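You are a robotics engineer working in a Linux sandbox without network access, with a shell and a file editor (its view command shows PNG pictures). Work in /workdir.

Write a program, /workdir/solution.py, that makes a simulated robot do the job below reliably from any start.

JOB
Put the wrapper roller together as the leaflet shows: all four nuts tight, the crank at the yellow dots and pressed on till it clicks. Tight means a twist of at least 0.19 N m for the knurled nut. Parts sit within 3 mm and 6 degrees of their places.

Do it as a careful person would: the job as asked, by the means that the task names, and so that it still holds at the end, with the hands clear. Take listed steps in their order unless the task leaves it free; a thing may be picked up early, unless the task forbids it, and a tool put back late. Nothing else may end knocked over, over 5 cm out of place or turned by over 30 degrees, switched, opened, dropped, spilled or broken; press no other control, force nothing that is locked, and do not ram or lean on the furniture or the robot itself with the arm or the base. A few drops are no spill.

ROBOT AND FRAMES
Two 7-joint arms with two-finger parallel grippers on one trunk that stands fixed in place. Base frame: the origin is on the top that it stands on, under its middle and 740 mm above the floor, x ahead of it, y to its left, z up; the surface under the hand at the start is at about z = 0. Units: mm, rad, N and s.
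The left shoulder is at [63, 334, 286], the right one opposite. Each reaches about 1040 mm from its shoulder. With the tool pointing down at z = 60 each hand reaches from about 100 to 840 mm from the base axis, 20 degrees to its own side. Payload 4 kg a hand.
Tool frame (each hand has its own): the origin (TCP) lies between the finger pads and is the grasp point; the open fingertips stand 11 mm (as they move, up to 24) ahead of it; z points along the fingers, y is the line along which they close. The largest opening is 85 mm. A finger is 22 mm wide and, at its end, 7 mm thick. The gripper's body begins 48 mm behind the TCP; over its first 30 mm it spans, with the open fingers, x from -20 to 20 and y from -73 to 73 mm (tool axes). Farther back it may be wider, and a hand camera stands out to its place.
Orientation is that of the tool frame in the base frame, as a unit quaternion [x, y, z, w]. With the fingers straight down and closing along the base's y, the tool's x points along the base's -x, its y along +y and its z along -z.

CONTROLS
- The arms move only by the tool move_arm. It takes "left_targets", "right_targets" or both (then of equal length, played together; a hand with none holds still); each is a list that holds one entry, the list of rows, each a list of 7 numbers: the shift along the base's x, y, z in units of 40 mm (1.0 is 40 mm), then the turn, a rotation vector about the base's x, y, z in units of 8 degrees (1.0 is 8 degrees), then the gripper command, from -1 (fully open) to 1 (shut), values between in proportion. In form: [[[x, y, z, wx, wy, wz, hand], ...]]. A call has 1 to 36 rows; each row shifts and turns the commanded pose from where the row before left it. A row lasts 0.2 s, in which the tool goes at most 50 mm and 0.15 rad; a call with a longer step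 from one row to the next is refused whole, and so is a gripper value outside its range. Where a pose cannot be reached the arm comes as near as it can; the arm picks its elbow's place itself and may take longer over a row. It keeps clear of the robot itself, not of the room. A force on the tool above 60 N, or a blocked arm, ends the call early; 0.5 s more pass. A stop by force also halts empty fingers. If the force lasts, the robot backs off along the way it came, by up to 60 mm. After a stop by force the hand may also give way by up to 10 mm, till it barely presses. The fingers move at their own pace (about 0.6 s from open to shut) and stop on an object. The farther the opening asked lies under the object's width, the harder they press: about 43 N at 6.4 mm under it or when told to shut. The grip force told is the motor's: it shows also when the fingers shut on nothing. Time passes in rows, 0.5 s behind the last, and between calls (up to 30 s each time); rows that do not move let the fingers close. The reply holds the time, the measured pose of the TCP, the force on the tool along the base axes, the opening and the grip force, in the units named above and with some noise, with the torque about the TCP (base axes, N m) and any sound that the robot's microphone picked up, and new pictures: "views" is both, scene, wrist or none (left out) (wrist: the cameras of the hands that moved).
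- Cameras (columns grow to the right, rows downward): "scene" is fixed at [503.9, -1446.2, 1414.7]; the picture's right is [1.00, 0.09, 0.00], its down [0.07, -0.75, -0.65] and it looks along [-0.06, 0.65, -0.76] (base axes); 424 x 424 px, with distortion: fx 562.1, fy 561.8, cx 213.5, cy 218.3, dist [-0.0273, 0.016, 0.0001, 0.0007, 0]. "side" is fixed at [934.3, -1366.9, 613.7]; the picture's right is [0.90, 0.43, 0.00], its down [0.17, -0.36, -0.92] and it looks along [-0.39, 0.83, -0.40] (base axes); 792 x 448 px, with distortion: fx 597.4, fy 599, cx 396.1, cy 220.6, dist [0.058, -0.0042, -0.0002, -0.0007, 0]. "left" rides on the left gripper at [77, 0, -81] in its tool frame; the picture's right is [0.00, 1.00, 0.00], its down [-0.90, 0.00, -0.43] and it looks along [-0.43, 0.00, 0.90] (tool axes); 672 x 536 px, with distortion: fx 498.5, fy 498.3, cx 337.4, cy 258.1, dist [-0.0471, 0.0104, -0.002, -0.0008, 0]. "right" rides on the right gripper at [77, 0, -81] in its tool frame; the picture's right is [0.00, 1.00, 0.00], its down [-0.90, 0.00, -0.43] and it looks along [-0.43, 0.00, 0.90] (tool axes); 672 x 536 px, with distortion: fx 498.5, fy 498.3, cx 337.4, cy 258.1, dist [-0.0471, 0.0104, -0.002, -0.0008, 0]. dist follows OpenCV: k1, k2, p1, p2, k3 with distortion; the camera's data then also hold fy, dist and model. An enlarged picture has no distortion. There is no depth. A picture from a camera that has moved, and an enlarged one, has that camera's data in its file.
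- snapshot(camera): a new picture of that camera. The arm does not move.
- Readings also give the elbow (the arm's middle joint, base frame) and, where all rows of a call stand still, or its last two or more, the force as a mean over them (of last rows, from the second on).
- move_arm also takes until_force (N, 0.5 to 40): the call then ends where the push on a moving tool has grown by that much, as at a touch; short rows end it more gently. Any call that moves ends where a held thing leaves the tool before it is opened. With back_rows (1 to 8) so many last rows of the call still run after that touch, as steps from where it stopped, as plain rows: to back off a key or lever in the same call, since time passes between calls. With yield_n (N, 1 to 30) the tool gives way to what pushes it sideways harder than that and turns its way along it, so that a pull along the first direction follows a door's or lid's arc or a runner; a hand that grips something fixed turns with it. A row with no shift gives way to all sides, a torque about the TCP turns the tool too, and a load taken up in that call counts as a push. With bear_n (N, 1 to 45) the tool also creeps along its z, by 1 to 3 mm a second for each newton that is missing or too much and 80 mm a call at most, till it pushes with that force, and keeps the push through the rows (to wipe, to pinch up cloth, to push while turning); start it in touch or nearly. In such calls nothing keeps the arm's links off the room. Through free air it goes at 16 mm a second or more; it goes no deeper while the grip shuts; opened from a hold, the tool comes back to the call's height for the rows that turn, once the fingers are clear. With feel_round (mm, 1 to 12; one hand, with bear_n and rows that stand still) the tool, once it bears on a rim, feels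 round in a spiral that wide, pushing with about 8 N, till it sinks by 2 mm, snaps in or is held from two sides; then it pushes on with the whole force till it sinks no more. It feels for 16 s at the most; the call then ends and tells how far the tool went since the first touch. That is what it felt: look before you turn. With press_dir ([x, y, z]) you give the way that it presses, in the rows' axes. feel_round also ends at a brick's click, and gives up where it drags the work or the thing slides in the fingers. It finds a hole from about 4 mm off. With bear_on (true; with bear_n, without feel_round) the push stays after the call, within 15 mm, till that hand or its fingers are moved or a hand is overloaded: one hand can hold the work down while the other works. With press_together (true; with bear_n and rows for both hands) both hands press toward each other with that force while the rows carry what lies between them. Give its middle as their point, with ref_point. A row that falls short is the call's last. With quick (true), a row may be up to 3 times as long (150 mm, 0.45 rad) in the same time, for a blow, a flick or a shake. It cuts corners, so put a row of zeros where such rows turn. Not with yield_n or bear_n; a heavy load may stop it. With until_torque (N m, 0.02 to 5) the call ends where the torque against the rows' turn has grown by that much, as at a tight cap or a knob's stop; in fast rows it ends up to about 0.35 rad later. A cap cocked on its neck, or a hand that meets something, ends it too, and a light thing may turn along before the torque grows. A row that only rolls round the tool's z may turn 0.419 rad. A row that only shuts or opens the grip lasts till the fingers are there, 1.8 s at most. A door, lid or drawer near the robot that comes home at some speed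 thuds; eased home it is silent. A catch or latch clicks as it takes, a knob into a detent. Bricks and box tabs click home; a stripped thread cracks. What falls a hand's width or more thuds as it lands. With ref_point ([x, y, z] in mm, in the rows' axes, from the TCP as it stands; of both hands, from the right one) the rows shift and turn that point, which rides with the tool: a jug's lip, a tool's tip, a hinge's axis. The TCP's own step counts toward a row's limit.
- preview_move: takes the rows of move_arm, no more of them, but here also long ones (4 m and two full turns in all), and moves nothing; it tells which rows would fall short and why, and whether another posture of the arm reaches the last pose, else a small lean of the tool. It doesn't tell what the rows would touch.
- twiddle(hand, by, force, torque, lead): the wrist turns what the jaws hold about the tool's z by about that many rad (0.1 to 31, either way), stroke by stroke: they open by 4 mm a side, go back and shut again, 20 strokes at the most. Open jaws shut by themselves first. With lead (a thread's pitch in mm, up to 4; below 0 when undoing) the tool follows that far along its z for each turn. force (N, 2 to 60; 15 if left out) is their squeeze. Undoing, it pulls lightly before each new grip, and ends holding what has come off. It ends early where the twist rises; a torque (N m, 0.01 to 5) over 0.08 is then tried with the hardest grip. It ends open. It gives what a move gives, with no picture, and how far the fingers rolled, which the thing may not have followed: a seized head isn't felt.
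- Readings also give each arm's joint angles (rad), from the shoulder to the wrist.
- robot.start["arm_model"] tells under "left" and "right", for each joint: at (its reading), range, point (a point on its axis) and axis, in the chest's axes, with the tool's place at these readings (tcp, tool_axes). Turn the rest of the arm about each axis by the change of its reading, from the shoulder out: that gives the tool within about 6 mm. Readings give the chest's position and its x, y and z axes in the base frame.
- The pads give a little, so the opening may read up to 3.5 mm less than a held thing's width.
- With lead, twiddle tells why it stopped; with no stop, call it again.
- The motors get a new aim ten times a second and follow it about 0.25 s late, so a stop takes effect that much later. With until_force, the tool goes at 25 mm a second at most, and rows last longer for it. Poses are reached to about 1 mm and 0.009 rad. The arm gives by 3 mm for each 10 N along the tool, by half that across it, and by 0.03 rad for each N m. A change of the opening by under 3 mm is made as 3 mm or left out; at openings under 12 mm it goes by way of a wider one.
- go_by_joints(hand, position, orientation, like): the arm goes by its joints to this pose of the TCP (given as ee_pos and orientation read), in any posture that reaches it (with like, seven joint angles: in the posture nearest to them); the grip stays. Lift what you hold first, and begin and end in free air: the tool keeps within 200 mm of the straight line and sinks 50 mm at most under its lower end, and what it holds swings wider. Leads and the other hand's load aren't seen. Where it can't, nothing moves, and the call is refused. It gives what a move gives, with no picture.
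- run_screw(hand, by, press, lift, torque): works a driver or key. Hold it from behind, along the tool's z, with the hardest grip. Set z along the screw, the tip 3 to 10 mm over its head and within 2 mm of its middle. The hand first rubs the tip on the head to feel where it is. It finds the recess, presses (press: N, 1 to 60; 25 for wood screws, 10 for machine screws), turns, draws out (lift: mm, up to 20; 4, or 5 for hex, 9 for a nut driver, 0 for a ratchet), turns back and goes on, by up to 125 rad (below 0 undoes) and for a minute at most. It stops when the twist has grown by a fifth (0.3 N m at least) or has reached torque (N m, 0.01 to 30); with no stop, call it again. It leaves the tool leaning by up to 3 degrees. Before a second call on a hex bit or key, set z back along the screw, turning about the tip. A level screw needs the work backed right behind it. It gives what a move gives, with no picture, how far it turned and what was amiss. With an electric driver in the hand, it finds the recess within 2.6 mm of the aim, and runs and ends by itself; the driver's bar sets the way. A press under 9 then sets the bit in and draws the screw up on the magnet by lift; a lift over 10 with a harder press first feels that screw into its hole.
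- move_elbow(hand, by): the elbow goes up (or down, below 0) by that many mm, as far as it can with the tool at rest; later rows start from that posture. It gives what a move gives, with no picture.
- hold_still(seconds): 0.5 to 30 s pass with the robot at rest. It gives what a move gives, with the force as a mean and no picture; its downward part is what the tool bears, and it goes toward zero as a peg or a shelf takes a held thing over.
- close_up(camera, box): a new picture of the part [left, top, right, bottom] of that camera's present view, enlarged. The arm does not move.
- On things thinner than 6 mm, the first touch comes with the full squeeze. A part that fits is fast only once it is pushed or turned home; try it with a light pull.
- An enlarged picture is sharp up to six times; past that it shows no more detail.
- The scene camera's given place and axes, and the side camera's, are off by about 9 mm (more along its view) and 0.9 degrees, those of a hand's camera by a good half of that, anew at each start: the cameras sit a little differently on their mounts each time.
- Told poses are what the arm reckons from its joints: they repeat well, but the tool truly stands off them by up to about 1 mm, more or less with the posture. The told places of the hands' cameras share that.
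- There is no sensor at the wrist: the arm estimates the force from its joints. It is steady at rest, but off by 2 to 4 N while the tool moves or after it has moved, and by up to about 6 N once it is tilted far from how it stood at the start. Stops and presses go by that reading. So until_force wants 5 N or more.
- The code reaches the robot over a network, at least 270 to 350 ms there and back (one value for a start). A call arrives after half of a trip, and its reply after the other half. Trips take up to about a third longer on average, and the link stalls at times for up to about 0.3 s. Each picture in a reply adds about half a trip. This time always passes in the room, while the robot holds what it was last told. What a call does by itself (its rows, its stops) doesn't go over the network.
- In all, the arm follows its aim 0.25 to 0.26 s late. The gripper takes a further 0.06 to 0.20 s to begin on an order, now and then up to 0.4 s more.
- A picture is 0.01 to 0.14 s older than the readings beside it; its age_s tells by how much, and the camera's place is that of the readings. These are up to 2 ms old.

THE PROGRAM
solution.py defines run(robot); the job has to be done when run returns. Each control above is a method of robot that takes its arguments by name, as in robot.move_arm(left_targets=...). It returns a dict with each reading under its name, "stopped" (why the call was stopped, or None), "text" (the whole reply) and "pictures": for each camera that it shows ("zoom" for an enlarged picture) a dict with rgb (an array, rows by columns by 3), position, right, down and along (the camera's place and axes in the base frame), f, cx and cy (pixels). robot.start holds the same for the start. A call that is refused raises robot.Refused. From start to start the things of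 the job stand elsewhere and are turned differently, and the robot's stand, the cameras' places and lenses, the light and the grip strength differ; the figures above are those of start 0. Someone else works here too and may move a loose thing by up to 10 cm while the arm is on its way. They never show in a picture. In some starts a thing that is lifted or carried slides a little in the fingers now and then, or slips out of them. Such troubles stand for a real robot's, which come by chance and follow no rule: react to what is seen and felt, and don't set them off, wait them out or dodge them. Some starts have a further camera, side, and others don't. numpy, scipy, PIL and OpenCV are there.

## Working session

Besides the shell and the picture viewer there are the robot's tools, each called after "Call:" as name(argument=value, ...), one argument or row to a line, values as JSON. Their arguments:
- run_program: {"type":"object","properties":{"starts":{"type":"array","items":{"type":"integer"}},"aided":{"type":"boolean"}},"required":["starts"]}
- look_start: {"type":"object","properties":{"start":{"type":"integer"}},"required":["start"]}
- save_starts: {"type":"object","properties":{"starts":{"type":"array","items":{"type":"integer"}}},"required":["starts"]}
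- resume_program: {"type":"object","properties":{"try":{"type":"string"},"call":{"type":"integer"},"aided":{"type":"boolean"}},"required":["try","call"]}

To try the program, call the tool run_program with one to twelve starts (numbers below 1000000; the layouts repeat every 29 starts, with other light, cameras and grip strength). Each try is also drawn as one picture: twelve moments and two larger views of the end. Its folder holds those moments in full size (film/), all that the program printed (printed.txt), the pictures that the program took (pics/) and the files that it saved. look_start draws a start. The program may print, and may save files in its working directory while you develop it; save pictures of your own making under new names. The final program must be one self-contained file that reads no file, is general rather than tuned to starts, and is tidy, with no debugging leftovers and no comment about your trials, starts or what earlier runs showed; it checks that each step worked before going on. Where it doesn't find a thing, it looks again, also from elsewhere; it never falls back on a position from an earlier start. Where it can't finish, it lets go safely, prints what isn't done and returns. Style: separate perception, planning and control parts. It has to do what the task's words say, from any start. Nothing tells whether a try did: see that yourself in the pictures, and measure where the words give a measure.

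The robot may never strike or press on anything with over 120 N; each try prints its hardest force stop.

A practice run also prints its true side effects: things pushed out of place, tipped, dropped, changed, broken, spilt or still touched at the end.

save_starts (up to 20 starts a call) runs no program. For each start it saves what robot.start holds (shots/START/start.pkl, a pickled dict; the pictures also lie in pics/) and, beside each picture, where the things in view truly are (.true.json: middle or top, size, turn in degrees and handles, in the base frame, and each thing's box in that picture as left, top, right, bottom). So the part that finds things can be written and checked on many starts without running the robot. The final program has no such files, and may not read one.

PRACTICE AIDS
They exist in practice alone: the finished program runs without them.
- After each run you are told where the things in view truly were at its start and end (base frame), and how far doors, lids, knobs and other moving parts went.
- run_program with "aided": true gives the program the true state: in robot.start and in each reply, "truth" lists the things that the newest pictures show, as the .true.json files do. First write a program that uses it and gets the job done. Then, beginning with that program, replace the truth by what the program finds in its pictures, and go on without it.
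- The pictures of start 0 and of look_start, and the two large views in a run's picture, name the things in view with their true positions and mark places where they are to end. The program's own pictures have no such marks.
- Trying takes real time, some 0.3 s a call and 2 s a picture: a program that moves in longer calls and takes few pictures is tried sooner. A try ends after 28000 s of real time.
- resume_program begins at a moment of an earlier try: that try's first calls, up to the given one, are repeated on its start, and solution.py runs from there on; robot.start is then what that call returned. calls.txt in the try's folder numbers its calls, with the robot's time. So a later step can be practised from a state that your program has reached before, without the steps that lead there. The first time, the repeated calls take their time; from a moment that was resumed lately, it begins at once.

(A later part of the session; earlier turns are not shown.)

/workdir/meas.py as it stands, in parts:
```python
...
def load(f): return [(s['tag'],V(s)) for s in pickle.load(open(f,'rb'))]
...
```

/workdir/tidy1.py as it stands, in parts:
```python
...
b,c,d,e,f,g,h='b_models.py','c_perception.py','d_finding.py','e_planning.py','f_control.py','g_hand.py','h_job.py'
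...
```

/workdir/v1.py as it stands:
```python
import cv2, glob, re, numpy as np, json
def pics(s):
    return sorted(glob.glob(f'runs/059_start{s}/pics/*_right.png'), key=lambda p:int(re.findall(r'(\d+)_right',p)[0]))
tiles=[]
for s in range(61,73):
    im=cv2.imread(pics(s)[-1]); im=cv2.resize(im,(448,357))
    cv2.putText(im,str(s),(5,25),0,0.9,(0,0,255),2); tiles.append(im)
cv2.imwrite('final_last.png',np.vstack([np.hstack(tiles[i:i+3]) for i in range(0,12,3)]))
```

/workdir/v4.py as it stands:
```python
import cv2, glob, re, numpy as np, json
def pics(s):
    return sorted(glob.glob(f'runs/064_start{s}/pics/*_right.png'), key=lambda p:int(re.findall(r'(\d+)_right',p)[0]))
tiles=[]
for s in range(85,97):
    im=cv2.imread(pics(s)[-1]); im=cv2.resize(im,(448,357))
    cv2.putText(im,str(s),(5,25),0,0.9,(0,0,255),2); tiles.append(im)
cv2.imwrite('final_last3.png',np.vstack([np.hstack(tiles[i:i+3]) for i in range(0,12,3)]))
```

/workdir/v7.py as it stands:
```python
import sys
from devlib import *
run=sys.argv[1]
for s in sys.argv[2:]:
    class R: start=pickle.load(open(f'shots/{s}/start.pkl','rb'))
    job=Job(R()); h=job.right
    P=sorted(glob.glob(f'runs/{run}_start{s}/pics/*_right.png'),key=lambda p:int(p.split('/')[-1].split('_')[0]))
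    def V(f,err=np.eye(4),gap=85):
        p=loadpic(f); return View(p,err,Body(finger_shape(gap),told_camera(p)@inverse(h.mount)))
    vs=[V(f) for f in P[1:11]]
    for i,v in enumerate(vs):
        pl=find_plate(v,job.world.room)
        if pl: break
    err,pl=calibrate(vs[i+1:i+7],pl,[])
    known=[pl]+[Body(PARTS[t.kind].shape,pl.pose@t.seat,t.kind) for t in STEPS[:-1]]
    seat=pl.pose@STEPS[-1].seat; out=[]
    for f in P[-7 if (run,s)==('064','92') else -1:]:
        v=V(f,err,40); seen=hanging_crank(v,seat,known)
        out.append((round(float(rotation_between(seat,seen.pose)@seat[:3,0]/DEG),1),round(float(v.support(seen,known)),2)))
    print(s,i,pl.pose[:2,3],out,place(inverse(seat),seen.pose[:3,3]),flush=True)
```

Call:
run_program(
  starts=[97,98,99,100,101,102,103,104,105,106,107,108],
)

```text
start 97: the program ran to its end; ended at 2136 s after 830 calls; force stops 0; side effects: none; picture: runs/067_start97/film.png
truly, at the start (base frame, mm): side frame middle [229.0, -301.0, 44.0], turned -40.0 degrees; bridge bar middle [54.0, -429.0, 6.0], turned -35.0 degrees; bearing block middle [320.0, -210.0, 17.0], turned 151.0 degrees; bearing block middle [219.0, -142.0, 17.0], turned -30.0 degrees; dough ramp middle [196.0, -488.0, 29.0], turned 100.0 degrees; side frame middle [389.0, -537.0, 44.0], turned -46.0 degrees; bridge bar middle [525.0, -577.0, 6.0], turned 35.0 degrees; bearing block middle [611.0, -420.0, 17.0], turned 77.0 degrees; bearing block middle [355.0, -729.0, 17.0], turned -9.0 degrees; dough ramp middle [527.0, -486.0, 29.0], turned -37.0 degrees; drive roller middle [449.0, -298.0, 29.0], turned 44.0 degrees; pressure roller middle [492.0, -242.0, 29.0], turned 44.0 degrees; knurled nut middle [170.0, -247.0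, 7.0], turned 67.0 degrees; knurled nut middle [231.0, -214.0, 7.0], turned 115.0 degrees; knurled nut middle [505.0, -623.0, 7.0], turned -29.0 degrees; knurled nut middle [599.0, -612.0, 7.0], turned -148.0 degrees
truly, at the end (base frame, mm): side frame middle [297.0, -325.0, 58.0], turned -45.0 degrees; bridge bar middle [296.0, -325.0, 108.0], turned 135.0 degrees; bearing block middle [297.0, -324.0, 52.0], turned 135.0 degrees; bearing block middle [297.0, -324.0, 85.0], turned -45.0 degrees; dough ramp middle [396.0, -347.0, 43.0], turned 135.0 degrees; side frame middle [418.0, -445.0, 58.0], turned 135.0 degrees; bridge bar middle [417.0, -446.0, 108.0], turned -45.0 degrees; bearing block middle [418.0, -445.0, 85.0], turned -45.0 degrees; bearing block middle [417.0, -445.0, 52.0], turned 135.0 degrees; dough ramp middle [318.0, -424.0, 43.0], turned -45.0 degrees; drive roller middle [363.0, -389.0, 62.0], turned -135.0 degrees; pressure roller middle [353.0, -381.0, 95.0], turned 45.0 degrees; knurled nut middle [318.0, -304.0, 121.0], turned -21.0 degrees; knurled nut middle [276.0, -346.0, 121.0], turned 29.0 degrees; knurled nut middle [396.0, -467.0, 121.0], turned -106.0 degrees; knurled nut middle [438.0, -424.0, 121.0], turned 118.0 degrees
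Setback with the dotted bar: the bar can't be gripped where it lies.
Setback with the dotted bar: the bar can't be gripped where it lies.
Setback with the front ramp: the ramp is not where it was.
The wrapper roller is put together.

start 98: the program ran to its end; ended at 1987 s after 731 calls; force stops 0; side effects: none; picture: runs/067_start98/film.png
truly, at the start (base frame, mm): side frame middle [176.0, -287.0, 44.0], turned -33.0 degrees; bridge bar middle [303.0, -477.0, 6.0], turned -89.0 degrees; bearing block middle [87.0, -72.0, 17.0], turned 138.0 degrees; bearing block middle [151.0, -42.0, 17.0], turned 61.0 degrees; dough ramp middle [261.0, -8.0, 29.0], turned -54.0 degrees; side frame middle [377.0, -509.0, 44.0], turned -39.0 degrees; bridge bar middle [759.0, -440.0, 6.0], turned -152.0 degrees; bearing block middle [573.0, -515.0, 17.0], turned -2.0 degrees; bearing block middle [268.0, -571.0, 17.0], turned 100.0 degrees; dough ramp middle [606.0, -428.0, 29.0], turned 112.0 degrees; drive roller middle [474.0, -246.0, 29.0], turned 38.0 degrees; pressure roller middle [523.0, -194.0, 29.0], turned 38.0 degrees; knurled nut middle [130.0, -253.0, 7.0], turned 68.0 degrees; knurled nut middle [168.0, 90.0, 7.0], turned 56.0 degrees; knurled nut middle [533.0, -629.0, 7.0], turned -38.0 degrees; knurled nut middle [512.0, -482.0, 7.0], turned -87.0 degrees
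truly, at the end (base frame, mm): side frame middle [297.0, -255.0, 58.0], turned -45.0 degrees; bridge bar middle [417.0, -375.0, 108.0], turned 135.0 degrees; bearing block middle [297.0, -254.0, 85.0], turned -45.0 degrees; bearing block middle [297.0, -254.0, 52.0], turned 135.0 degrees; dough ramp middle [317.0, -354.0, 43.0], turned -45.0 degrees; side frame middle [418.0, -375.0, 58.0], turned 135.0 degrees; bridge bar middle [298.0, -255.0, 108.0], turned 135.0 degrees; bearing block middle [418.0, -375.0, 85.0], turned 135.0 degrees; bearing block middle [417.0, -375.0, 52.0], turned -45.0 degrees; dough ramp middle [397.0, -276.0, 43.0], turned 135.0 degrees; drive roller middle [362.0, -319.0, 62.0], turned -135.0 degrees; pressure roller middle [353.0, -311.0, 95.0], turned 45.0 degrees; knurled nut middle [318.0, -233.0, 121.0], turned -19.0 degrees; knurled nut middle [276.0, -276.0, 121.0], turned 59.0 degrees; knurled nut middle [396.0, -396.0, 121.0], turned -43.0 degrees; knurled nut middle [438.0, -354.0, 121.0], turned 180.0 degrees
Setback with the plain front nut: the nut lies otherwise than thought.
The wrapper roller is put together.

start 99: the program ran to its end; ended at 1997 s after 748 calls; force stops 0; side effects: none; picture: runs/067_start99/film.png
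truly, at the start (base frame, mm): side frame middle [190.0, -175.0, 44.0], turned -28.0 degrees; bridge bar middle [203.0, -376.0, 6.0], turned -53.0 degrees; bearing block middle [267.0, -117.0, 17.0], turned -86.0 degrees; bearing block middle [220.0, -65.0, 17.0], turned -171.0 degrees; dough ramp middle [244.0, 40.0, 29.0], turned -36.0 degrees; side frame middle [370.0, -420.0, 44.0], turned -54.0 degrees; bridge bar middle [516.0, -393.0, 6.0], turned -177.0 degrees; bearing block middle [480.0, -459.0, 17.0], turned -3.0 degrees; bearing block middle [286.0, -431.0, 17.0], turned -36.0 degrees; dough ramp middle [618.0, -347.0, 29.0], turned 146.0 degrees; drive roller middle [464.0, -165.0, 29.0], turned 42.0 degrees; pressure roller middle [509.0, -110.0, 29.0], turned 42.0 degrees; knurled nut middle [98.0, -37.0, 7.0], turned -177.0 degrees; knurled nut middle [130.0, -96.0, 7.0], turned -169.0 degrees; knurled nut middle [461.0, -529.0, 7.0], turned -39.0 degrees; knurled nut middle [616.0, -472.0, 7.0], turned -21.0 degrees
truly, at the end (base frame, mm): side frame middle [297.0, -183.0, 58.0], turned -45.0 degrees; bridge bar middle [297.0, -184.0, 108.0], turned -45.0 degrees; bearing block middle [296.0, -182.0, 85.0], turned 135.0 degrees; bearing block middle [296.0, -183.0, 52.0], turned 135.0 degrees; dough ramp middle [318.0, -283.0, 43.0], turned -45.0 degrees; side frame middle [417.0, -304.0, 58.0], turned -45.0 degrees; bridge bar middle [418.0, -303.0, 108.0], turned -45.0 degrees; bearing block middle [417.0, -304.0, 52.0], turned 135.0 degrees; bearing block middle [417.0, -304.0, 85.0], turned 135.0 degrees; dough ramp middle [396.0, -205.0, 43.0], turned 135.0 degrees; drive roller middle [361.0, -248.0, 62.0], turned -135.0 degrees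; pressure roller middle [353.0, -239.0, 95.0], turned -135.0 degrees; knurled nut middle [318.0, -163.0, 121.0], turned 95.0 degrees; knurled nut middle [276.0, -205.0, 121.0], turned 161.0 degrees; knurled nut middle [438.0, -283.0, 121.0], turned -94.0 degrees; knurled nut middle [396.0, -325.0, 121.0], turned -111.0 degrees
Setback with the pressure roller: the pressure roller slipped out of the fingers.
The wrapper roller is put together.

start 100: the program ran to its end; ended at 1897 s after 741 calls; force stops 0; side effects: none; picture: runs/067_start100/film.png
truly, at the start (base frame, mm): side frame middle [267.0, -126.0, 44.0], turned -25.0 degrees; bridge bar middle [211.0, -110.0, 6.0], turned -47.0 degrees; bearing block middle [213.0, -289.0, 17.0], turned 86.0 degrees; bearing block middle [310.0, -43.0, 17.0], turned 1.0 degrees; dough ramp middle [249.0, 63.0, 29.0], turned -173.0 degrees; side frame middle [395.0, -426.0, 44.0], turned -56.0 degrees; bridge bar middle [720.0, -435.0, 6.0], turned 13.0 degrees; bearing block middle [649.0, -390.0, 17.0], turned 51.0 degrees; bearing block middle [754.0, -272.0, 17.0], turned 62.0 degrees; dough ramp middle [611.0, -267.0, 29.0], turned -149.0 degrees; drive roller middle [451.0, -147.0, 29.0], turned 40.0 degrees; pressure roller middle [498.0, -94.0, 29.0], turned 40.0 degrees; knurled nut middle [159.0, -220.0, 7.0], turned 141.0 degrees; knurled nut middle [75.0, -114.0, 7.0], turned 85.0 degrees; knurled nut middle [514.0, -527.0, 7.0], turned 100.0 degrees; knurled nut middle [578.0, -494.0, 7.0], turned 69.0 degrees
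truly, at the end (base frame, mm): side frame middle [298.0, -183.0, 58.0], turned -45.0 degrees; bridge bar middle [297.0, -183.0, 108.0], turned -45.0 degrees; bearing block middle [297.0, -183.0, 85.0], turned 135.0 degrees; bearing block middle [297.0, -183.0, 52.0], turned -45.0 degrees; dough ramp middle [318.0, -283.0, 43.0], turned -45.0 degrees; side frame middle [417.0, -304.0, 58.0], turned -45.0 degrees; bridge bar middle [416.0, -304.0, 108.0], turned 135.0 degrees; bearing block middle [417.0, -304.0, 52.0], turned 135.0 degrees; bearing block middle [417.0, -304.0, 85.0], turned 135.0 degrees; dough ramp middle [396.0, -205.0, 43.0], turned 135.0 degrees; drive roller middle [362.0, -248.0, 62.0], turned -135.0 degrees; pressure roller middle [354.0, -241.0, 95.0], turned 45.0 degrees; knurled nut middle [318.0, -163.0, 121.0], turned 76.0 degrees; knurled nut middle [276.0, -205.0, 121.0], turned 3.0 degrees; knurled nut middle [396.0, -325.0, 121.0], turned 33.0 degrees; knurled nut middle [438.0, -283.0, 121.0], turned -9.0 degrees
The wrapper roller is put together.

start 101: the program ran to its end; ended at 2012 s after 760 calls; force stops 0; side effects: none; picture: runs/067_start101/film.png
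truly, at the start (base frame, mm): side frame middle [242.0, -205.0, 44.0], turned -37.0 degrees; bridge bar middle [154.0, -54.0, 6.0], turned 149.0 degrees; bearing block middle [234.0, -433.0, 17.0], turned -11.0 degrees; bearing block middle [100.0, -147.0, 17.0], turned -104.0 degrees; dough ramp middle [337.0, -82.0, 29.0], turned -154.0 degrees; side frame middle [450.0, -496.0, 44.0], turned -51.0 degrees; bridge bar middle [344.0, -520.0, 6.0], turned 122.0 degrees; bearing block middle [406.0, -580.0, 17.0], turned 55.0 degrees; bearing block middle [745.0, -340.0, 17.0], turned -141.0 degrees; dough ramp middle [605.0, -426.0, 29.0], turned -63.0 degrees; drive roller middle [458.0, -222.0, 29.0], turned 45.0 degrees; pressure roller middle [500.0, -165.0, 29.0], turned 45.0 degrees; knurled nut middle [118.0, -218.0, 7.0], turned -21.0 degrees; knurled nut middle [33.0, -119.0, 7.0], turned 18.0 degrees; knurled nut middle [415.0, -643.0, 7.0], turned 60.0 degrees; knurled nut middle [552.0, -502.0, 7.0], turned 103.0 degrees
truly, at the end (base frame, mm): side frame middle [297.0, -254.0, 58.0], turned -45.0 degrees; bridge bar middle [298.0, -254.0, 108.0], turned 135.0 degrees; bearing block middle [418.0, -375.0, 52.0], turned 135.0 degrees; bearing block middle [296.0, -254.0, 52.0], turned 135.0 degrees; dough ramp middle [395.0, -276.0, 43.0], turned 135.0 degrees; side frame middle [417.0, -375.0, 58.0], turned 135.0 degrees; bridge bar middle [417.0, -375.0, 108.0], turned -45.0 degrees; bearing block middle [296.0, -254.0, 85.0], turned 135.0 degrees; bearing block middle [417.0, -375.0, 85.0], turned -45.0 degrees; dough ramp middle [318.0, -354.0, 43.0], turned -45.0 degrees; drive roller middle [362.0, -319.0, 62.0], turned -135.0 degrees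; pressure roller middle [353.0, -311.0, 95.0], turned 45.0 degrees; knurled nut middle [318.0, -233.0, 121.0], turned -100.0 degrees; knurled nut middle [276.0, -276.0, 121.0], turned -62.0 degrees; knurled nut middle [438.0, -354.0, 121.0], turned -14.0 degrees; knurled nut middle [396.0, -396.0, 121.0], turned 16.0 degrees
Setback with the upper dotted block: the block slipped out of the fingers.
Setback with the plain front nut: the nut lies otherwise than thought.
The wrapper roller is put together.

start 102: the program ran to its end; ended at 1958 s after 713 calls; force stops 0; side effects: none; picture: runs/067_start102/film.png
truly, at the start (base frame, mm): side frame middle [224.0, -295.0, 44.0], turned -40.0 degrees; bridge bar middle [421.0, -583.0, 6.0], turned -139.0 degrees; bearing block middle [120.0, -427.0, 17.0], turned 126.0 degrees; bearing block middle [194.0, -409.0, 17.0], turned 84.0 degrees; dough ramp middle [311.0, -140.0, 29.0], turned -35.0 degrees; side frame middle [468.0, -528.0, 44.0], turned -36.0 degrees; bridge bar middle [376.0, -629.0, 6.0], turned -138.0 degrees; bearing block middle [336.0, -655.0, 17.0], turned 104.0 degrees; bearing block middle [649.0, -565.0, 17.0], turned -41.0 degrees; dough ramp middle [565.0, -429.0, 29.0], turned 43.0 degrees; drive roller middle [446.0, -293.0, 29.0], turned 46.0 degrees; pressure roller middle [487.0, -235.0, 29.0], turned 46.0 degrees; knurled nut middle [117.0, -219.0, 7.0], turned -76.0 degrees; knurled nut middle [153.0, -302.0, 7.0], turned 60.0 degrees; knurled nut middle [537.0, -553.0, 7.0], turned -53.0 degrees; knurled nut middle [449.0, -674.0, 7.0], turned 170.0 degrees
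truly, at the end (base frame, mm): side frame middle [297.0, -325.0, 58.0], turned -45.0 degrees; bridge bar middle [297.0, -326.0, 108.0], turned -45.0 degrees; bearing block middle [417.0, -446.0, 85.0], turned -45.0 degrees; bearing block middle [417.0, -446.0, 52.0], turned -45.0 degrees; dough ramp middle [397.0, -347.0, 43.0], turned 135.0 degrees; side frame middle [417.0, -446.0, 58.0], turned 135.0 degrees; bridge bar middle [417.0, -445.0, 108.0], turned 135.0 degrees; bearing block middle [296.0, -324.0, 52.0], turned 135.0 degrees; bearing block middle [296.0, -324.0, 85.0], turned -45.0 degrees; dough ramp middle [318.0, -424.0, 43.0], turned -45.0 degrees; drive roller middle [362.0, -390.0, 62.0], turned -135.0 degrees; pressure roller middle [354.0, -383.0, 95.0], turned 45.0 degrees; knurled nut middle [276.0, -346.0, 121.0], turned -179.0 degrees; knurled nut middle [318.0, -304.0, 121.0], turned -27.0 degrees; knurled nut middle [438.0, -424.0, 121.0], turned -87.0 degrees; knurled nut middle [396.0, -467.0, 121.0], turned 80.0 degrees
The wrapper roller is put together.

start 103: the program ran to its end; ended at 1847 s after 703 calls; force stops 0; side effects: none; picture: runs/067_start103/film.png
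truly, at the start (base frame, mm): side frame middle [232.0, -173.0, 44.0], turned -37.0 degrees; bridge bar middle [344.0, 23.0, 6.0], turned 35.0 degrees; bearing block middle [251.0, 61.0, 17.0], turned -122.0 degrees; bearing block middle [132.0, -233.0, 17.0], turned 106.0 degrees; dough ramp middle [252.0, -27.0, 29.0], turned -39.0 degrees; side frame middle [495.0, -320.0, 44.0], turned -48.0 degrees; bridge bar middle [413.0, -524.0, 6.0], turned 23.0 degrees; bearing block middle [278.0, -417.0, 17.0], turned -152.0 degrees; bearing block middle [677.0, -439.0, 17.0], turned 127.0 degrees; dough ramp middle [575.0, -403.0, 29.0], turned -87.0 degrees; drive roller middle [456.0, -146.0, 29.0], turned 45.0 degrees; pressure roller middle [498.0, -89.0, 29.0], turned 45.0 degrees; knurled nut middle [172.0, -50.0, 7.0], turned 102.0 degrees; knurled nut middle [178.0, -114.0, 7.0], turned -165.0 degrees; knurled nut middle [367.0, -568.0, 7.0], turned 124.0 degrees; knurled nut middle [492.0, -483.0, 7.0], turned -152.0 degrees
truly, at the end (base frame, mm): side frame middle [298.0, -183.0, 58.0], turned -45.0 degrees; bridge bar middle [297.0, -184.0, 108.0], turned -47.0 degrees; bearing block middle [297.0, -183.0, 85.0], turned 135.0 degrees; dough ramp middle [396.0, -204.0, 43.0], turned 135.0 degrees; side frame middle [417.0, -304.0, 58.0], turned -45.0 degrees; bridge bar middle [417.0, -304.0, 108.0], turned 135.0 degrees; bearing block middle [418.0, -304.0, 85.0], turned -45.0 degrees; bearing block middle [417.0, -304.0, 52.0], turned 135.0 degrees; dough ramp middle [318.0, -283.0, 43.0], turned -45.0 degrees; drive roller middle [363.0, -248.0, 62.0], turned -135.0 degrees; pressure roller middle [355.0, -240.0, 95.0], turned 45.0 degrees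; knurled nut middle [276.0, -205.0, 121.0], turned 158.0 degrees; knurled nut middle [318.0, -163.0, 121.0], turned 120.0 degrees; knurled nut middle [438.0, -283.0, 121.0], turned 57.0 degrees; knurled nut middle [396.0, -325.0, 121.0], turned -176.0 degrees; crank middle [455.0, -341.0, 40.0], turned 47.0 degrees
Setback with the upper dotted block: the block was missed by the fingers.
The wrapper roller is put together.

start 104: the program ran to its end; ended at 1988 s after 757 calls; force stops 0; side effects: none; picture: runs/067_start104/film.png
truly, at the start (base frame, mm): side frame middle [154.0, -259.0, 44.0], turned -84.0 degrees; bridge bar middle [270.0, -348.0, 6.0], turned -136.0 degrees; bearing block middle [296.0, -29.0, 17.0], turned -35.0 degrees; bearing block middle [98.0, -6.0, 17.0], turned 74.0 degrees; dough ramp middle [221.0, 49.0, 29.0], turned 29.0 degrees; side frame middle [419.0, -323.0, 44.0], turned -49.0 degrees; bridge bar middle [237.0, -461.0, 6.0], turned -34.0 degrees; bearing block middle [569.0, -446.0, 17.0], turned 59.0 degrees; bearing block middle [363.0, -407.0, 17.0], turned 60.0 degrees; dough ramp middle [541.0, -290.0, 29.0], turned -26.0 degrees; drive roller middle [427.0, -123.0, 29.0], turned 40.0 degrees; pressure roller middle [474.0, -70.0, 29.0], turned 40.0 degrees; knurled nut middle [73.0, -80.0, 7.0], turned -86.0 degrees; knurled nut middle [152.0, -105.0, 7.0], turned -113.0 degrees; knurled nut middle [429.0, -426.0, 7.0], turned -115.0 degrees; knurled nut middle [484.0, -392.0, 7.0], turned -43.0 degrees
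truly, at the end (base frame, mm): side frame middle [263.0, -149.0, 58.0], turned -45.0 degrees; bridge bar middle [261.0, -149.0, 108.0], turned -46.0 degrees; bearing block middle [262.0, -148.0, 52.0], turned -45.0 degrees; bearing block middle [262.0, -148.0, 85.0], turned -45.0 degrees; dough ramp middle [361.0, -170.0, 43.0], turned 135.0 degrees; side frame middle [382.0, -269.0, 58.0], turned -45.0 degrees; bridge bar middle [382.0, -269.0, 108.0], turned 134.0 degrees; bearing block middle [383.0, -269.0, 52.0], turned 135.0 degrees; bearing block middle [382.0, -269.0, 85.0], turned 135.0 degrees; dough ramp middle [283.0, -248.0, 43.0], turned -45.0 degrees; drive roller middle [327.0, -213.0, 62.0], turned -135.0 degrees; pressure roller middle [319.0, -206.0, 95.0], turned 45.0 degrees; knurled nut middle [283.0, -127.0, 121.0], turned -159.0 degrees; knurled nut middle [240.0, -170.0, 121.0], turned -144.0 degrees; knurled nut middle [403.0, -248.0, 121.0], turned -126.0 degrees; knurled nut middle [360.0, -290.0, 121.0], turned -42.0 degrees
Setback with the drive roller: the drive roller slipped out of the fingers.
Setback with the upper plain block: the block was missed by the fingers.
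The wrapper roller is put together.

start 105: the program ran to its end; ended at 2313 s after 883 calls; force stops 0; side effects: none; picture: runs/067_start105/film.png
truly, at the start (base frame, mm): side frame middle [221.0, -292.0, 44.0], turned -47.0 degrees; bridge bar middle [168.0, -402.0, 6.0], turned 22.0 degrees; bearing block middle [117.0, -246.0, 17.0], turned -17.0 degrees; bearing block middle [42.0, -95.0, 17.0], turned -3.0 degrees; dough ramp middle [323.0, -135.0, 29.0], turned -145.0 degrees; side frame middle [416.0, -515.0, 44.0], turned -41.0 degrees; bridge bar middle [686.0, -535.0, 6.0], turned -73.0 degrees; bearing block middle [481.0, -626.0, 17.0], turned -25.0 degrees; bearing block middle [547.0, -701.0, 17.0], turned 156.0 degrees; dough ramp middle [528.0, -552.0, 29.0], turned -62.0 degrees; drive roller middle [462.0, -299.0, 29.0], turned 46.0 degrees; pressure roller middle [503.0, -241.0, 29.0], turned 46.0 degrees; knurled nut middle [163.0, -170.0, 7.0], turned -20.0 degrees; knurled nut middle [177.0, -75.0, 7.0], turned 96.0 degrees; knurled nut middle [448.0, -680.0, 7.0], turned -41.0 degrees; knurled nut middle [593.0, -500.0, 7.0], turned 145.0 degrees
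truly, at the end (base frame, mm): side frame middle [298.0, -325.0, 58.0], turned -45.0 degrees; bridge bar middle [297.0, -325.0, 108.0], turned 135.0 degrees; bearing block middle [417.0, -446.0, 52.0], turned 135.0 degrees; bearing block middle [297.0, -324.0, 52.0], turned 135.0 degrees; dough ramp middle [396.0, -346.0, 43.0], turned 135.0 degrees; side frame middle [417.0, -447.0, 58.0], turned 135.0 degrees; bridge bar middle [417.0, -446.0, 108.0], turned 135.0 degrees; bearing block middle [297.0, -324.0, 85.0], turned 135.0 degrees; bearing block middle [417.0, -447.0, 85.0], turned -45.0 degrees; dough ramp middle [318.0, -424.0, 43.0], turned -45.0 degrees; drive roller middle [362.0, -390.0, 62.0], turned -135.0 degrees; pressure roller middle [353.0, -382.0, 95.0], turned 45.0 degrees; knurled nut middle [438.0, -425.0, 121.0], turned 108.0 degrees; knurled nut middle [276.0, -346.0, 121.0], turned 60.0 degrees; knurled nut middle [396.0, -467.0, 121.0], turned -126.0 degrees; knurled nut middle [318.0, -304.0, 121.0], turned 97.0 degrees
Setback with the plain front nut: the nut lies otherwise than thought.
Setback with the plain back nut: the nut slipped out of the fingers.
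Setback with the plain back nut: the nut was left to find its rest.
Setback with the dotted back nut: the nut was left to find its rest.
The wrapper roller is put together.

start 106: the program ran to its end; ended at 1877 s after 713 calls; force stops 0; side effects: none; picture: runs/067_start106/film.png
truly, at the start (base frame, mm): side frame middle [230.0, -209.0, 44.0], turned -42.0 degrees; bridge bar middle [102.0, -61.0, 6.0], turned 102.0 degrees; bearing block middle [228.0, -87.0, 17.0], turned 84.0 degrees; bearing block middle [305.0, -152.0, 17.0], turned -165.0 degrees; dough ramp middle [346.0, -18.0, 29.0], turned 150.0 degrees; side frame middle [330.0, -414.0, 44.0], turned -40.0 degrees; bridge bar middle [388.0, -513.0, 6.0], turned 110.0 degrees; bearing block middle [562.0, -427.0, 17.0], turned 78.0 degrees; bearing block middle [804.0, -294.0, 17.0], turned 64.0 degrees; dough ramp middle [501.0, -564.0, 29.0], turned -115.0 degrees; drive roller middle [526.0, -218.0, 29.0], turned 46.0 degrees; pressure roller middle [567.0, -161.0, 29.0], turned 46.0 degrees; knurled nut middle [135.0, -218.0, 7.0], turned 146.0 degrees; knurled nut middle [128.0, -154.0, 7.0], turned -91.0 degrees; knurled nut middle [653.0, -440.0, 7.0], turned 110.0 degrees; knurled nut middle [573.0, -488.0, 7.0], turned 51.0 degrees
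truly, at the end (base frame, mm): side frame middle [333.0, -219.0, 58.0], turned -45.0 degrees; bridge bar middle [332.0, -220.0, 108.0], turned 135.0 degrees; bearing block middle [333.0, -219.0, 85.0], turned -45.0 degrees; bearing block middle [333.0, -219.0, 52.0], turned 135.0 degrees; dough ramp middle [353.0, -318.0, 43.0], turned -45.0 degrees; side frame middle [452.0, -340.0, 58.0], turned 135.0 degrees; bridge bar middle [452.0, -340.0, 108.0], turned 135.0 degrees; bearing block middle [453.0, -340.0, 52.0], turned 135.0 degrees; bearing block middle [453.0, -340.0, 85.0], turned 135.0 degrees; dough ramp middle [431.0, -240.0, 43.0], turned 135.0 degrees; drive roller middle [398.0, -284.0, 62.0], turned -135.0 degrees; pressure roller middle [390.0, -277.0, 95.0], turned 45.0 degrees; knurled nut middle [354.0, -198.0, 121.0], turned 52.0 degrees; knurled nut middle [311.0, -240.0, 121.0], turned -177.0 degrees; knurled nut middle [431.0, -361.0, 121.0], turned 85.0 degrees; knurled nut middle [474.0, -318.0, 121.0], turned 11.0 degrees
Setback with the upper dotted block: the block was missed by the fingers.
The wrapper roller is put together.

start 107: the program ran to its end; ended at 2118 s after 814 calls; force stops 0; side effects: none; picture: runs/067_start107/film.png
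truly, at the start (base frame, mm): side frame middle [194.0, -300.0, 44.0], turned -79.0 degrees; bridge bar middle [286.0, -393.0, 6.0], turned 51.0 degrees; bearing block middle [80.0, 72.0, 17.0], turned -179.0 degrees; bearing block middle [116.0, -68.0, 17.0], turned -36.0 degrees; dough ramp middle [320.0, 12.0, 29.0], turned -136.0 degrees; side frame middle [459.0, -365.0, 44.0], turned -82.0 degrees; bridge bar middle [541.0, -484.0, 6.0], turned 138.0 degrees; bearing block middle [439.0, -514.0, 17.0], turned 159.0 degrees; bearing block middle [687.0, -395.0, 17.0], turned 61.0 degrees; dough ramp middle [558.0, -320.0, 29.0], turned -24.0 degrees; drive roller middle [435.0, -146.0, 29.0], turned 46.0 degrees; pressure roller middle [476.0, -88.0, 29.0], turned 46.0 degrees; knurled nut middle [258.0, -146.0, 7.0], turned -107.0 degrees; knurled nut middle [198.0, -105.0, 7.0], turned -28.0 degrees; knurled nut middle [499.0, -562.0, 7.0], turned -148.0 degrees; knurled nut middle [646.0, -469.0, 7.0], turned -7.0 degrees
truly, at the end (base frame, mm): side frame middle [298.0, -184.0, 58.0], turned -45.0 degrees; bridge bar middle [417.0, -305.0, 108.0], turned -45.0 degrees; bearing block middle [297.0, -183.0, 85.0], turned 135.0 degrees; bearing block middle [297.0, -184.0, 52.0], turned 135.0 degrees; dough ramp middle [396.0, -205.0, 43.0], turned 135.0 degrees; side frame middle [417.0, -305.0, 58.0], turned -45.0 degrees; bridge bar middle [297.0, -183.0, 108.0], turned -45.0 degrees; bearing block middle [418.0, -305.0, 52.0], turned -45.0 degrees; bearing block middle [418.0, -305.0, 85.0], turned 135.0 degrees; dough ramp middle [318.0, -284.0, 43.0], turned -45.0 degrees; drive roller middle [363.0, -249.0, 62.0], turned -135.0 degrees; pressure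 roller middle [354.0, -241.0, 95.0], turned 45.0 degrees; knurled nut middle [318.0, -163.0, 121.0], turned 178.0 degrees; knurled nut middle [276.0, -205.0, 121.0], turned -93.0 degrees; knurled nut middle [396.0, -325.0, 121.0], turned -133.0 degrees; knurled nut middle [438.0, -283.0, 121.0], turned -116.0 degrees
Setback with the plain bar: the bar was missed by the fingers.
Setback with the dotted front nut: the nut lies otherwise than thought.
The wrapper roller is put together.

start 108: the program ran to its end; ended at 2327 s after 892 calls; force stops 0; side effects: none; picture: runs/067_start108/film.png
truly, at the start (base frame, mm): side frame middle [196.0, -200.0, 44.0], turned -39.0 degrees; bridge bar middle [291.0, -408.0, 6.0], turned 176.0 degrees; bearing block middle [202.0, -75.0, 17.0], turned -53.0 degrees; bearing block middle [139.0, -103.0, 17.0], turned -58.0 degrees; dough ramp middle [278.0, 65.0, 29.0], turned 133.0 degrees; side frame middle [348.0, -437.0, 44.0], turned -48.0 degrees; bridge bar middle [633.0, -296.0, 6.0], turned -132.0 degrees; bearing block middle [343.0, -537.0, 17.0], turned -167.0 degrees; bearing block middle [504.0, -481.0, 17.0], turned -142.0 degrees; dough ramp middle [580.0, -314.0, 29.0], turned -44.0 degrees; drive roller middle [446.0, -142.0, 29.0], turned 43.0 degrees; pressure roller middle [491.0, -87.0, 29.0], turned 43.0 degrees; knurled nut middle [264.0, -113.0, 7.0], turned -84.0 degrees; knurled nut middle [261.0, -20.0, 7.0], turned 101.0 degrees; knurled nut middle [468.0, -533.0, 7.0], turned 89.0 degrees; knurled nut middle [552.0, -517.0, 7.0], turned 6.0 degrees
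truly, at the end (base frame, mm): side frame middle [298.0, -184.0, 58.0], turned -45.0 degrees; bridge bar middle [298.0, -184.0, 108.0], turned -45.0 degrees; bearing block middle [297.0, -184.0, 52.0], turned -45.0 degrees; bearing block middle [297.0, -184.0, 85.0], turned -45.0 degrees; dough ramp middle [397.0, -205.0, 43.0], turned 135.0 degrees; side frame middle [417.0, -304.0, 58.0], turned 135.0 degrees; bridge bar middle [418.0, -304.0, 108.0], turned -45.0 degrees; bearing block middle [417.0, -305.0, 85.0], turned 135.0 degrees; bearing block middle [417.0, -304.0, 52.0], turned -45.0 degrees; dough ramp middle [319.0, -283.0, 43.0], turned -45.0 degrees; drive roller middle [362.0, -249.0, 62.0], turned -135.0 degrees; pressure roller middle [354.0, -241.0, 95.0], turned 45.0 degrees; knurled nut middle [318.0, -163.0, 121.0], turned 173.0 degrees; knurled nut middle [276.0, -205.0, 121.0], turned -88.0 degrees; knurled nut middle [396.0, -325.0, 121.0], turned 41.0 degrees; knurled nut middle [438.0, -283.0, 121.0], turned -66.0 degrees
Setback with the dotted frame: the frame slipped out of the fingers.
Setback with the upper plain block: the block slipped out of the fingers.
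Setback with the upper dotted block: the block slipped out of the fingers.
Setback with the upper dotted block: the block was left to find its rest.
Setback with the dotted bar: the bar was missed by the fingers.
The wrapper roller is put together.
```

Call:
save_starts(
  starts=[97,98,99,100,101,102,103,104,105,106,107,108],
)

```text
shots/97: start.pkl, pics/000_scene.true.json, pics/000_right.true.json, pics/000_left.true.json, pics/000_side.true.json
shots/98: start.pkl, pics/000_scene.true.json, pics/000_right.true.json, pics/000_left.true.json, pics/000_side.true.json
shots/99: start.pkl, pics/000_scene.true.json, pics/000_right.true.json, pics/000_left.true.json, pics/000_side.true.json
shots/100: start.pkl, pics/000_scene.true.json, pics/000_right.true.json, pics/000_left.true.json, pics/000_side.true.json
shots/101: start.pkl, pics/000_scene.true.json, pics/000_right.true.json, pics/000_left.true.json, pics/000_side.true.json
shots/102: start.pkl, pics/000_scene.true.json, pics/000_right.true.json, pics/000_left.true.json, pics/000_side.true.json
shots/103: start.pkl, pics/000_scene.true.json, pics/000_right.true.json, pics/000_left.true.json, pics/000_side.true.json
shots/104: start.pkl, pics/000_scene.true.json, pics/000_right.true.json, pics/000_left.true.json, pics/000_side.true.json
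shots/105: start.pkl, pics/000_scene.true.json, pics/000_right.true.json, pics/000_left.true.json, pics/000_side.true.json
shots/106: start.pkl, pics/000_scene.true.json, pics/000_right.true.json, pics/000_left.true.json, pics/000_side.true.json
shots/107: start.pkl, pics/000_scene.true.json, pics/000_right.true.json, pics/000_left.true.json, pics/000_side.true.json
shots/108: start.pkl, pics/000_scene.true.json, pics/000_right.true.json, pics/000_left.true.json, pics/000_side.true.json
```

```bash
cd /workdir
cmp solution.py final_v12.py && cmp solution.py runs/067_start108/solution.py && echo "solution.py is the tested file"
export OMP_NUM_THREADS=1 OPENBLAS_NUM_THREADS=1; (python3 v7.py 067 97 98 99 100 101 102 > a.txt 2>&1 &  python3 v7.py 067 103 104 105 106 107 108 > b.txt 2>&1; wait); cat a.txt b.txt | cut -c1-160
for s in $(seq 97 108); do f=runs/067_start$s/printed.txt; echo "$s slips=$(grep -c 'slipped out' $f) missed=$(grep -c 'missed by' $f) askew=$(grep -c 'hang straight' $f) | $(tail -1 $f)"; done
sed -e 's/059_/067_/; s/range(61,73)/range(97,109)/; s/final_last/final_last4/' v1.py > v4.py && python3 v4.py
cat > v8.py <<'E'
import cv2, glob, numpy as np, json
def tiles(s,pt,lo,hi,n):
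    P=sorted(glob.glob(f'runs/067_start{s}/pics/*_right.png'),key=lambda p:int(p.split('/')[-1].split('_')[0])); out=[]
    for p in P[int(lo*len(P)):int(hi*len(P))]:
        c=json.load(open(p[:-4]+'.json')); d=np.array(pt)-c['position']; z=d@c['along']
        if z<20: continue
        u=c['cx']+c['f']*(d@c['right'])/z; v=c['cy']+c['f']*(d@c['down'])/z
        if 60<u<610 and 40<v<400:
            im=cv2.resize(cv2.imread(p),(448,357)); cv2.putText(im,f"{s}/{p.split('/')[-1][:3]}",(5,25),0,0.8,(0,0,255),2); out.append(im)
    return [out[i] for i in np.linspace(0,len(out)-1,n).astype(int)]
a=tiles(99,(285,-172,95),0.55,1,3); b=tiles(103,(297,-183,52),0.3,0.55,3)
cv2.imwrite('final_odd.png',np.vstack([np.hstack(a),np.hstack(b)]))
E
python3 v8.py
```

```text
solution.py is the tested file
97 0 [ 357.36 -385.48] [(-0.4, 0.7)] [0.13 0.74 0.2 ]
98 0 [ 357.93 -314.38] [(-1.9, 0.79)] [0.45 0.22 0.28]
99 0 [ 357.37 -244.49] [(-2.3, 0.69)] [-0.75  0.12  0.16]
100 0 [ 355.73 -244.33] [(-4.2, 0.67)] [-0.05  0.32  0.27]
101 0 [ 357.24 -315.05] [(-1.8, 0.77)] [-0.36 -0.25  0.17]
102 0 [ 356.8  -386.13] [(-2.5, 0.67)] [-0.22 -0.5   0.17]
103 1 [ 358.14 -242.55] [(0.7, 0.72)] [1.15 0.44 0.28]
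104 0 [ 321.77 -208.2 ] [(2.3, 0.79)] [0.85 0.67 0.2 ]
105 0 [ 357.79 -383.76] [(2.4, 0.75)] [-0.03 -0.44  0.19]
106 0 [ 392.49 -279.34] [(-1.9, 0.63)] [ 0.73 -0.57  0.26]
107 1 [ 357.9  -245.01] [(-1.9, 0.72)] [0.49 0.24 0.22]
108 0 [ 356.33 -243.95] [(-2.9, 0.69)] [0.02 0.28 0.28]
97 slips=0 missed=0 askew=0 | The wrapper roller is put together.
98 slips=0 missed=0 askew=0 | The wrapper roller is put together.
99 slips=1 missed=0 askew=0 | The wrapper roller is put together.
100 slips=0 missed=0 askew=0 | The wrapper roller is put together.
101 slips=1 missed=0 askew=0 | The wrapper roller is put together.
102 slips=0 missed=0 askew=0 | The wrapper roller is put together.
103 slips=0 missed=1 askew=0 | The wrapper roller is put together.
104 slips=1 missed=1 askew=0 | The wrapper roller is put together.
105 slips=1 missed=0 askew=0 | The wrapper roller is put together.
106 slips=0 missed=1 askew=0 | The wrapper roller is put together.
107 slips=0 missed=1 askew=0 | The wrapper roller is put together.
108 slips=3 missed=1 askew=0 | The wrapper roller is put together.
```

View /workdir/final_last4.png

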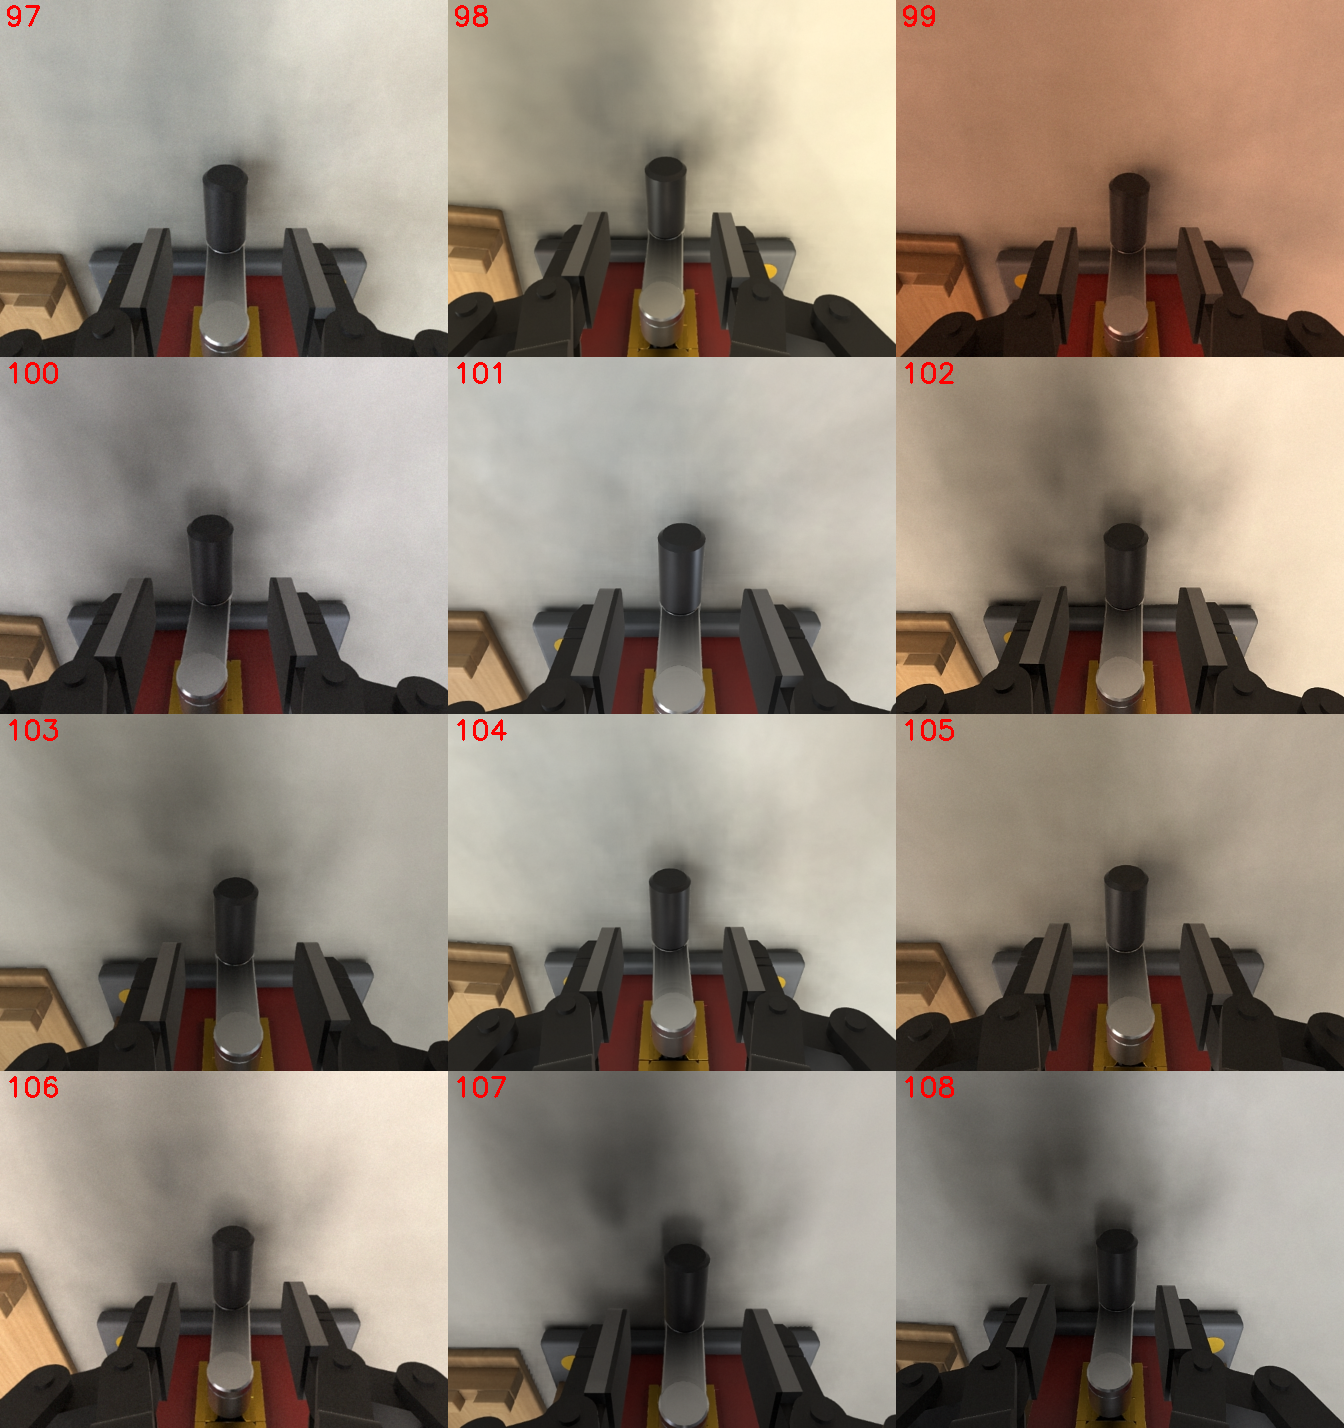

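View /workdir/final_odd.png

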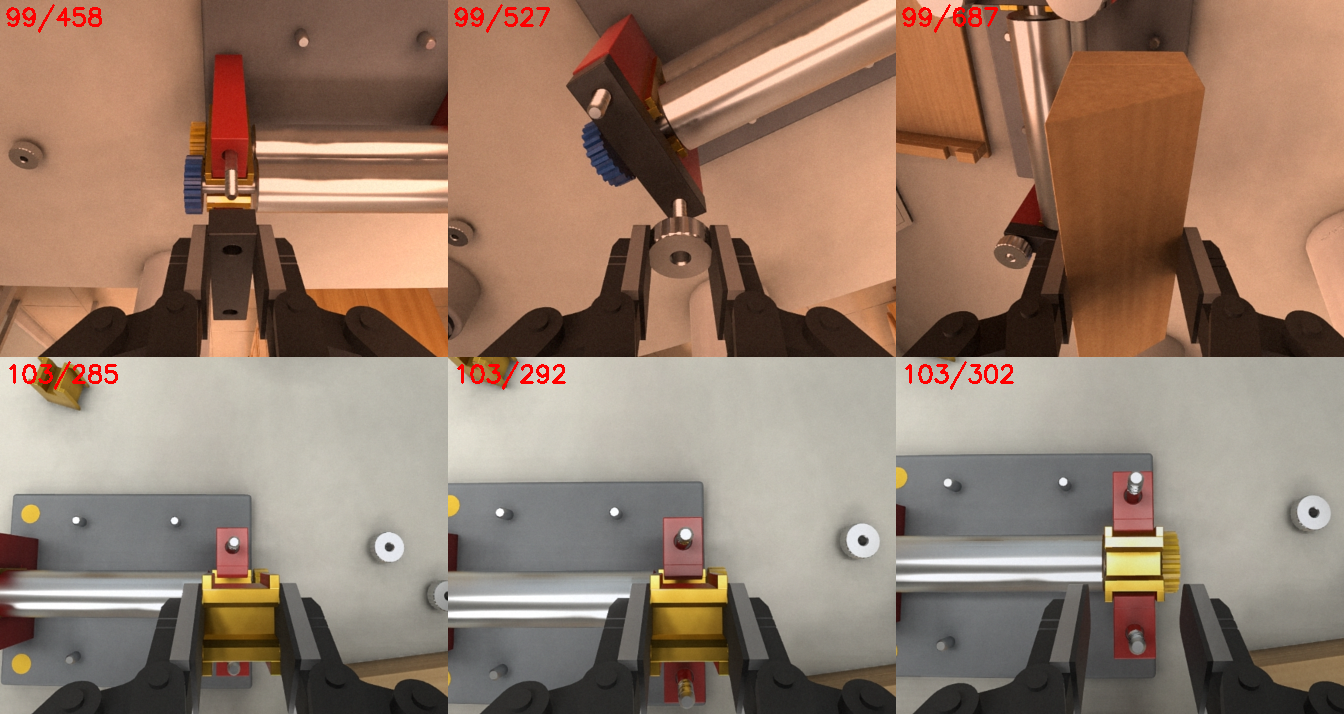

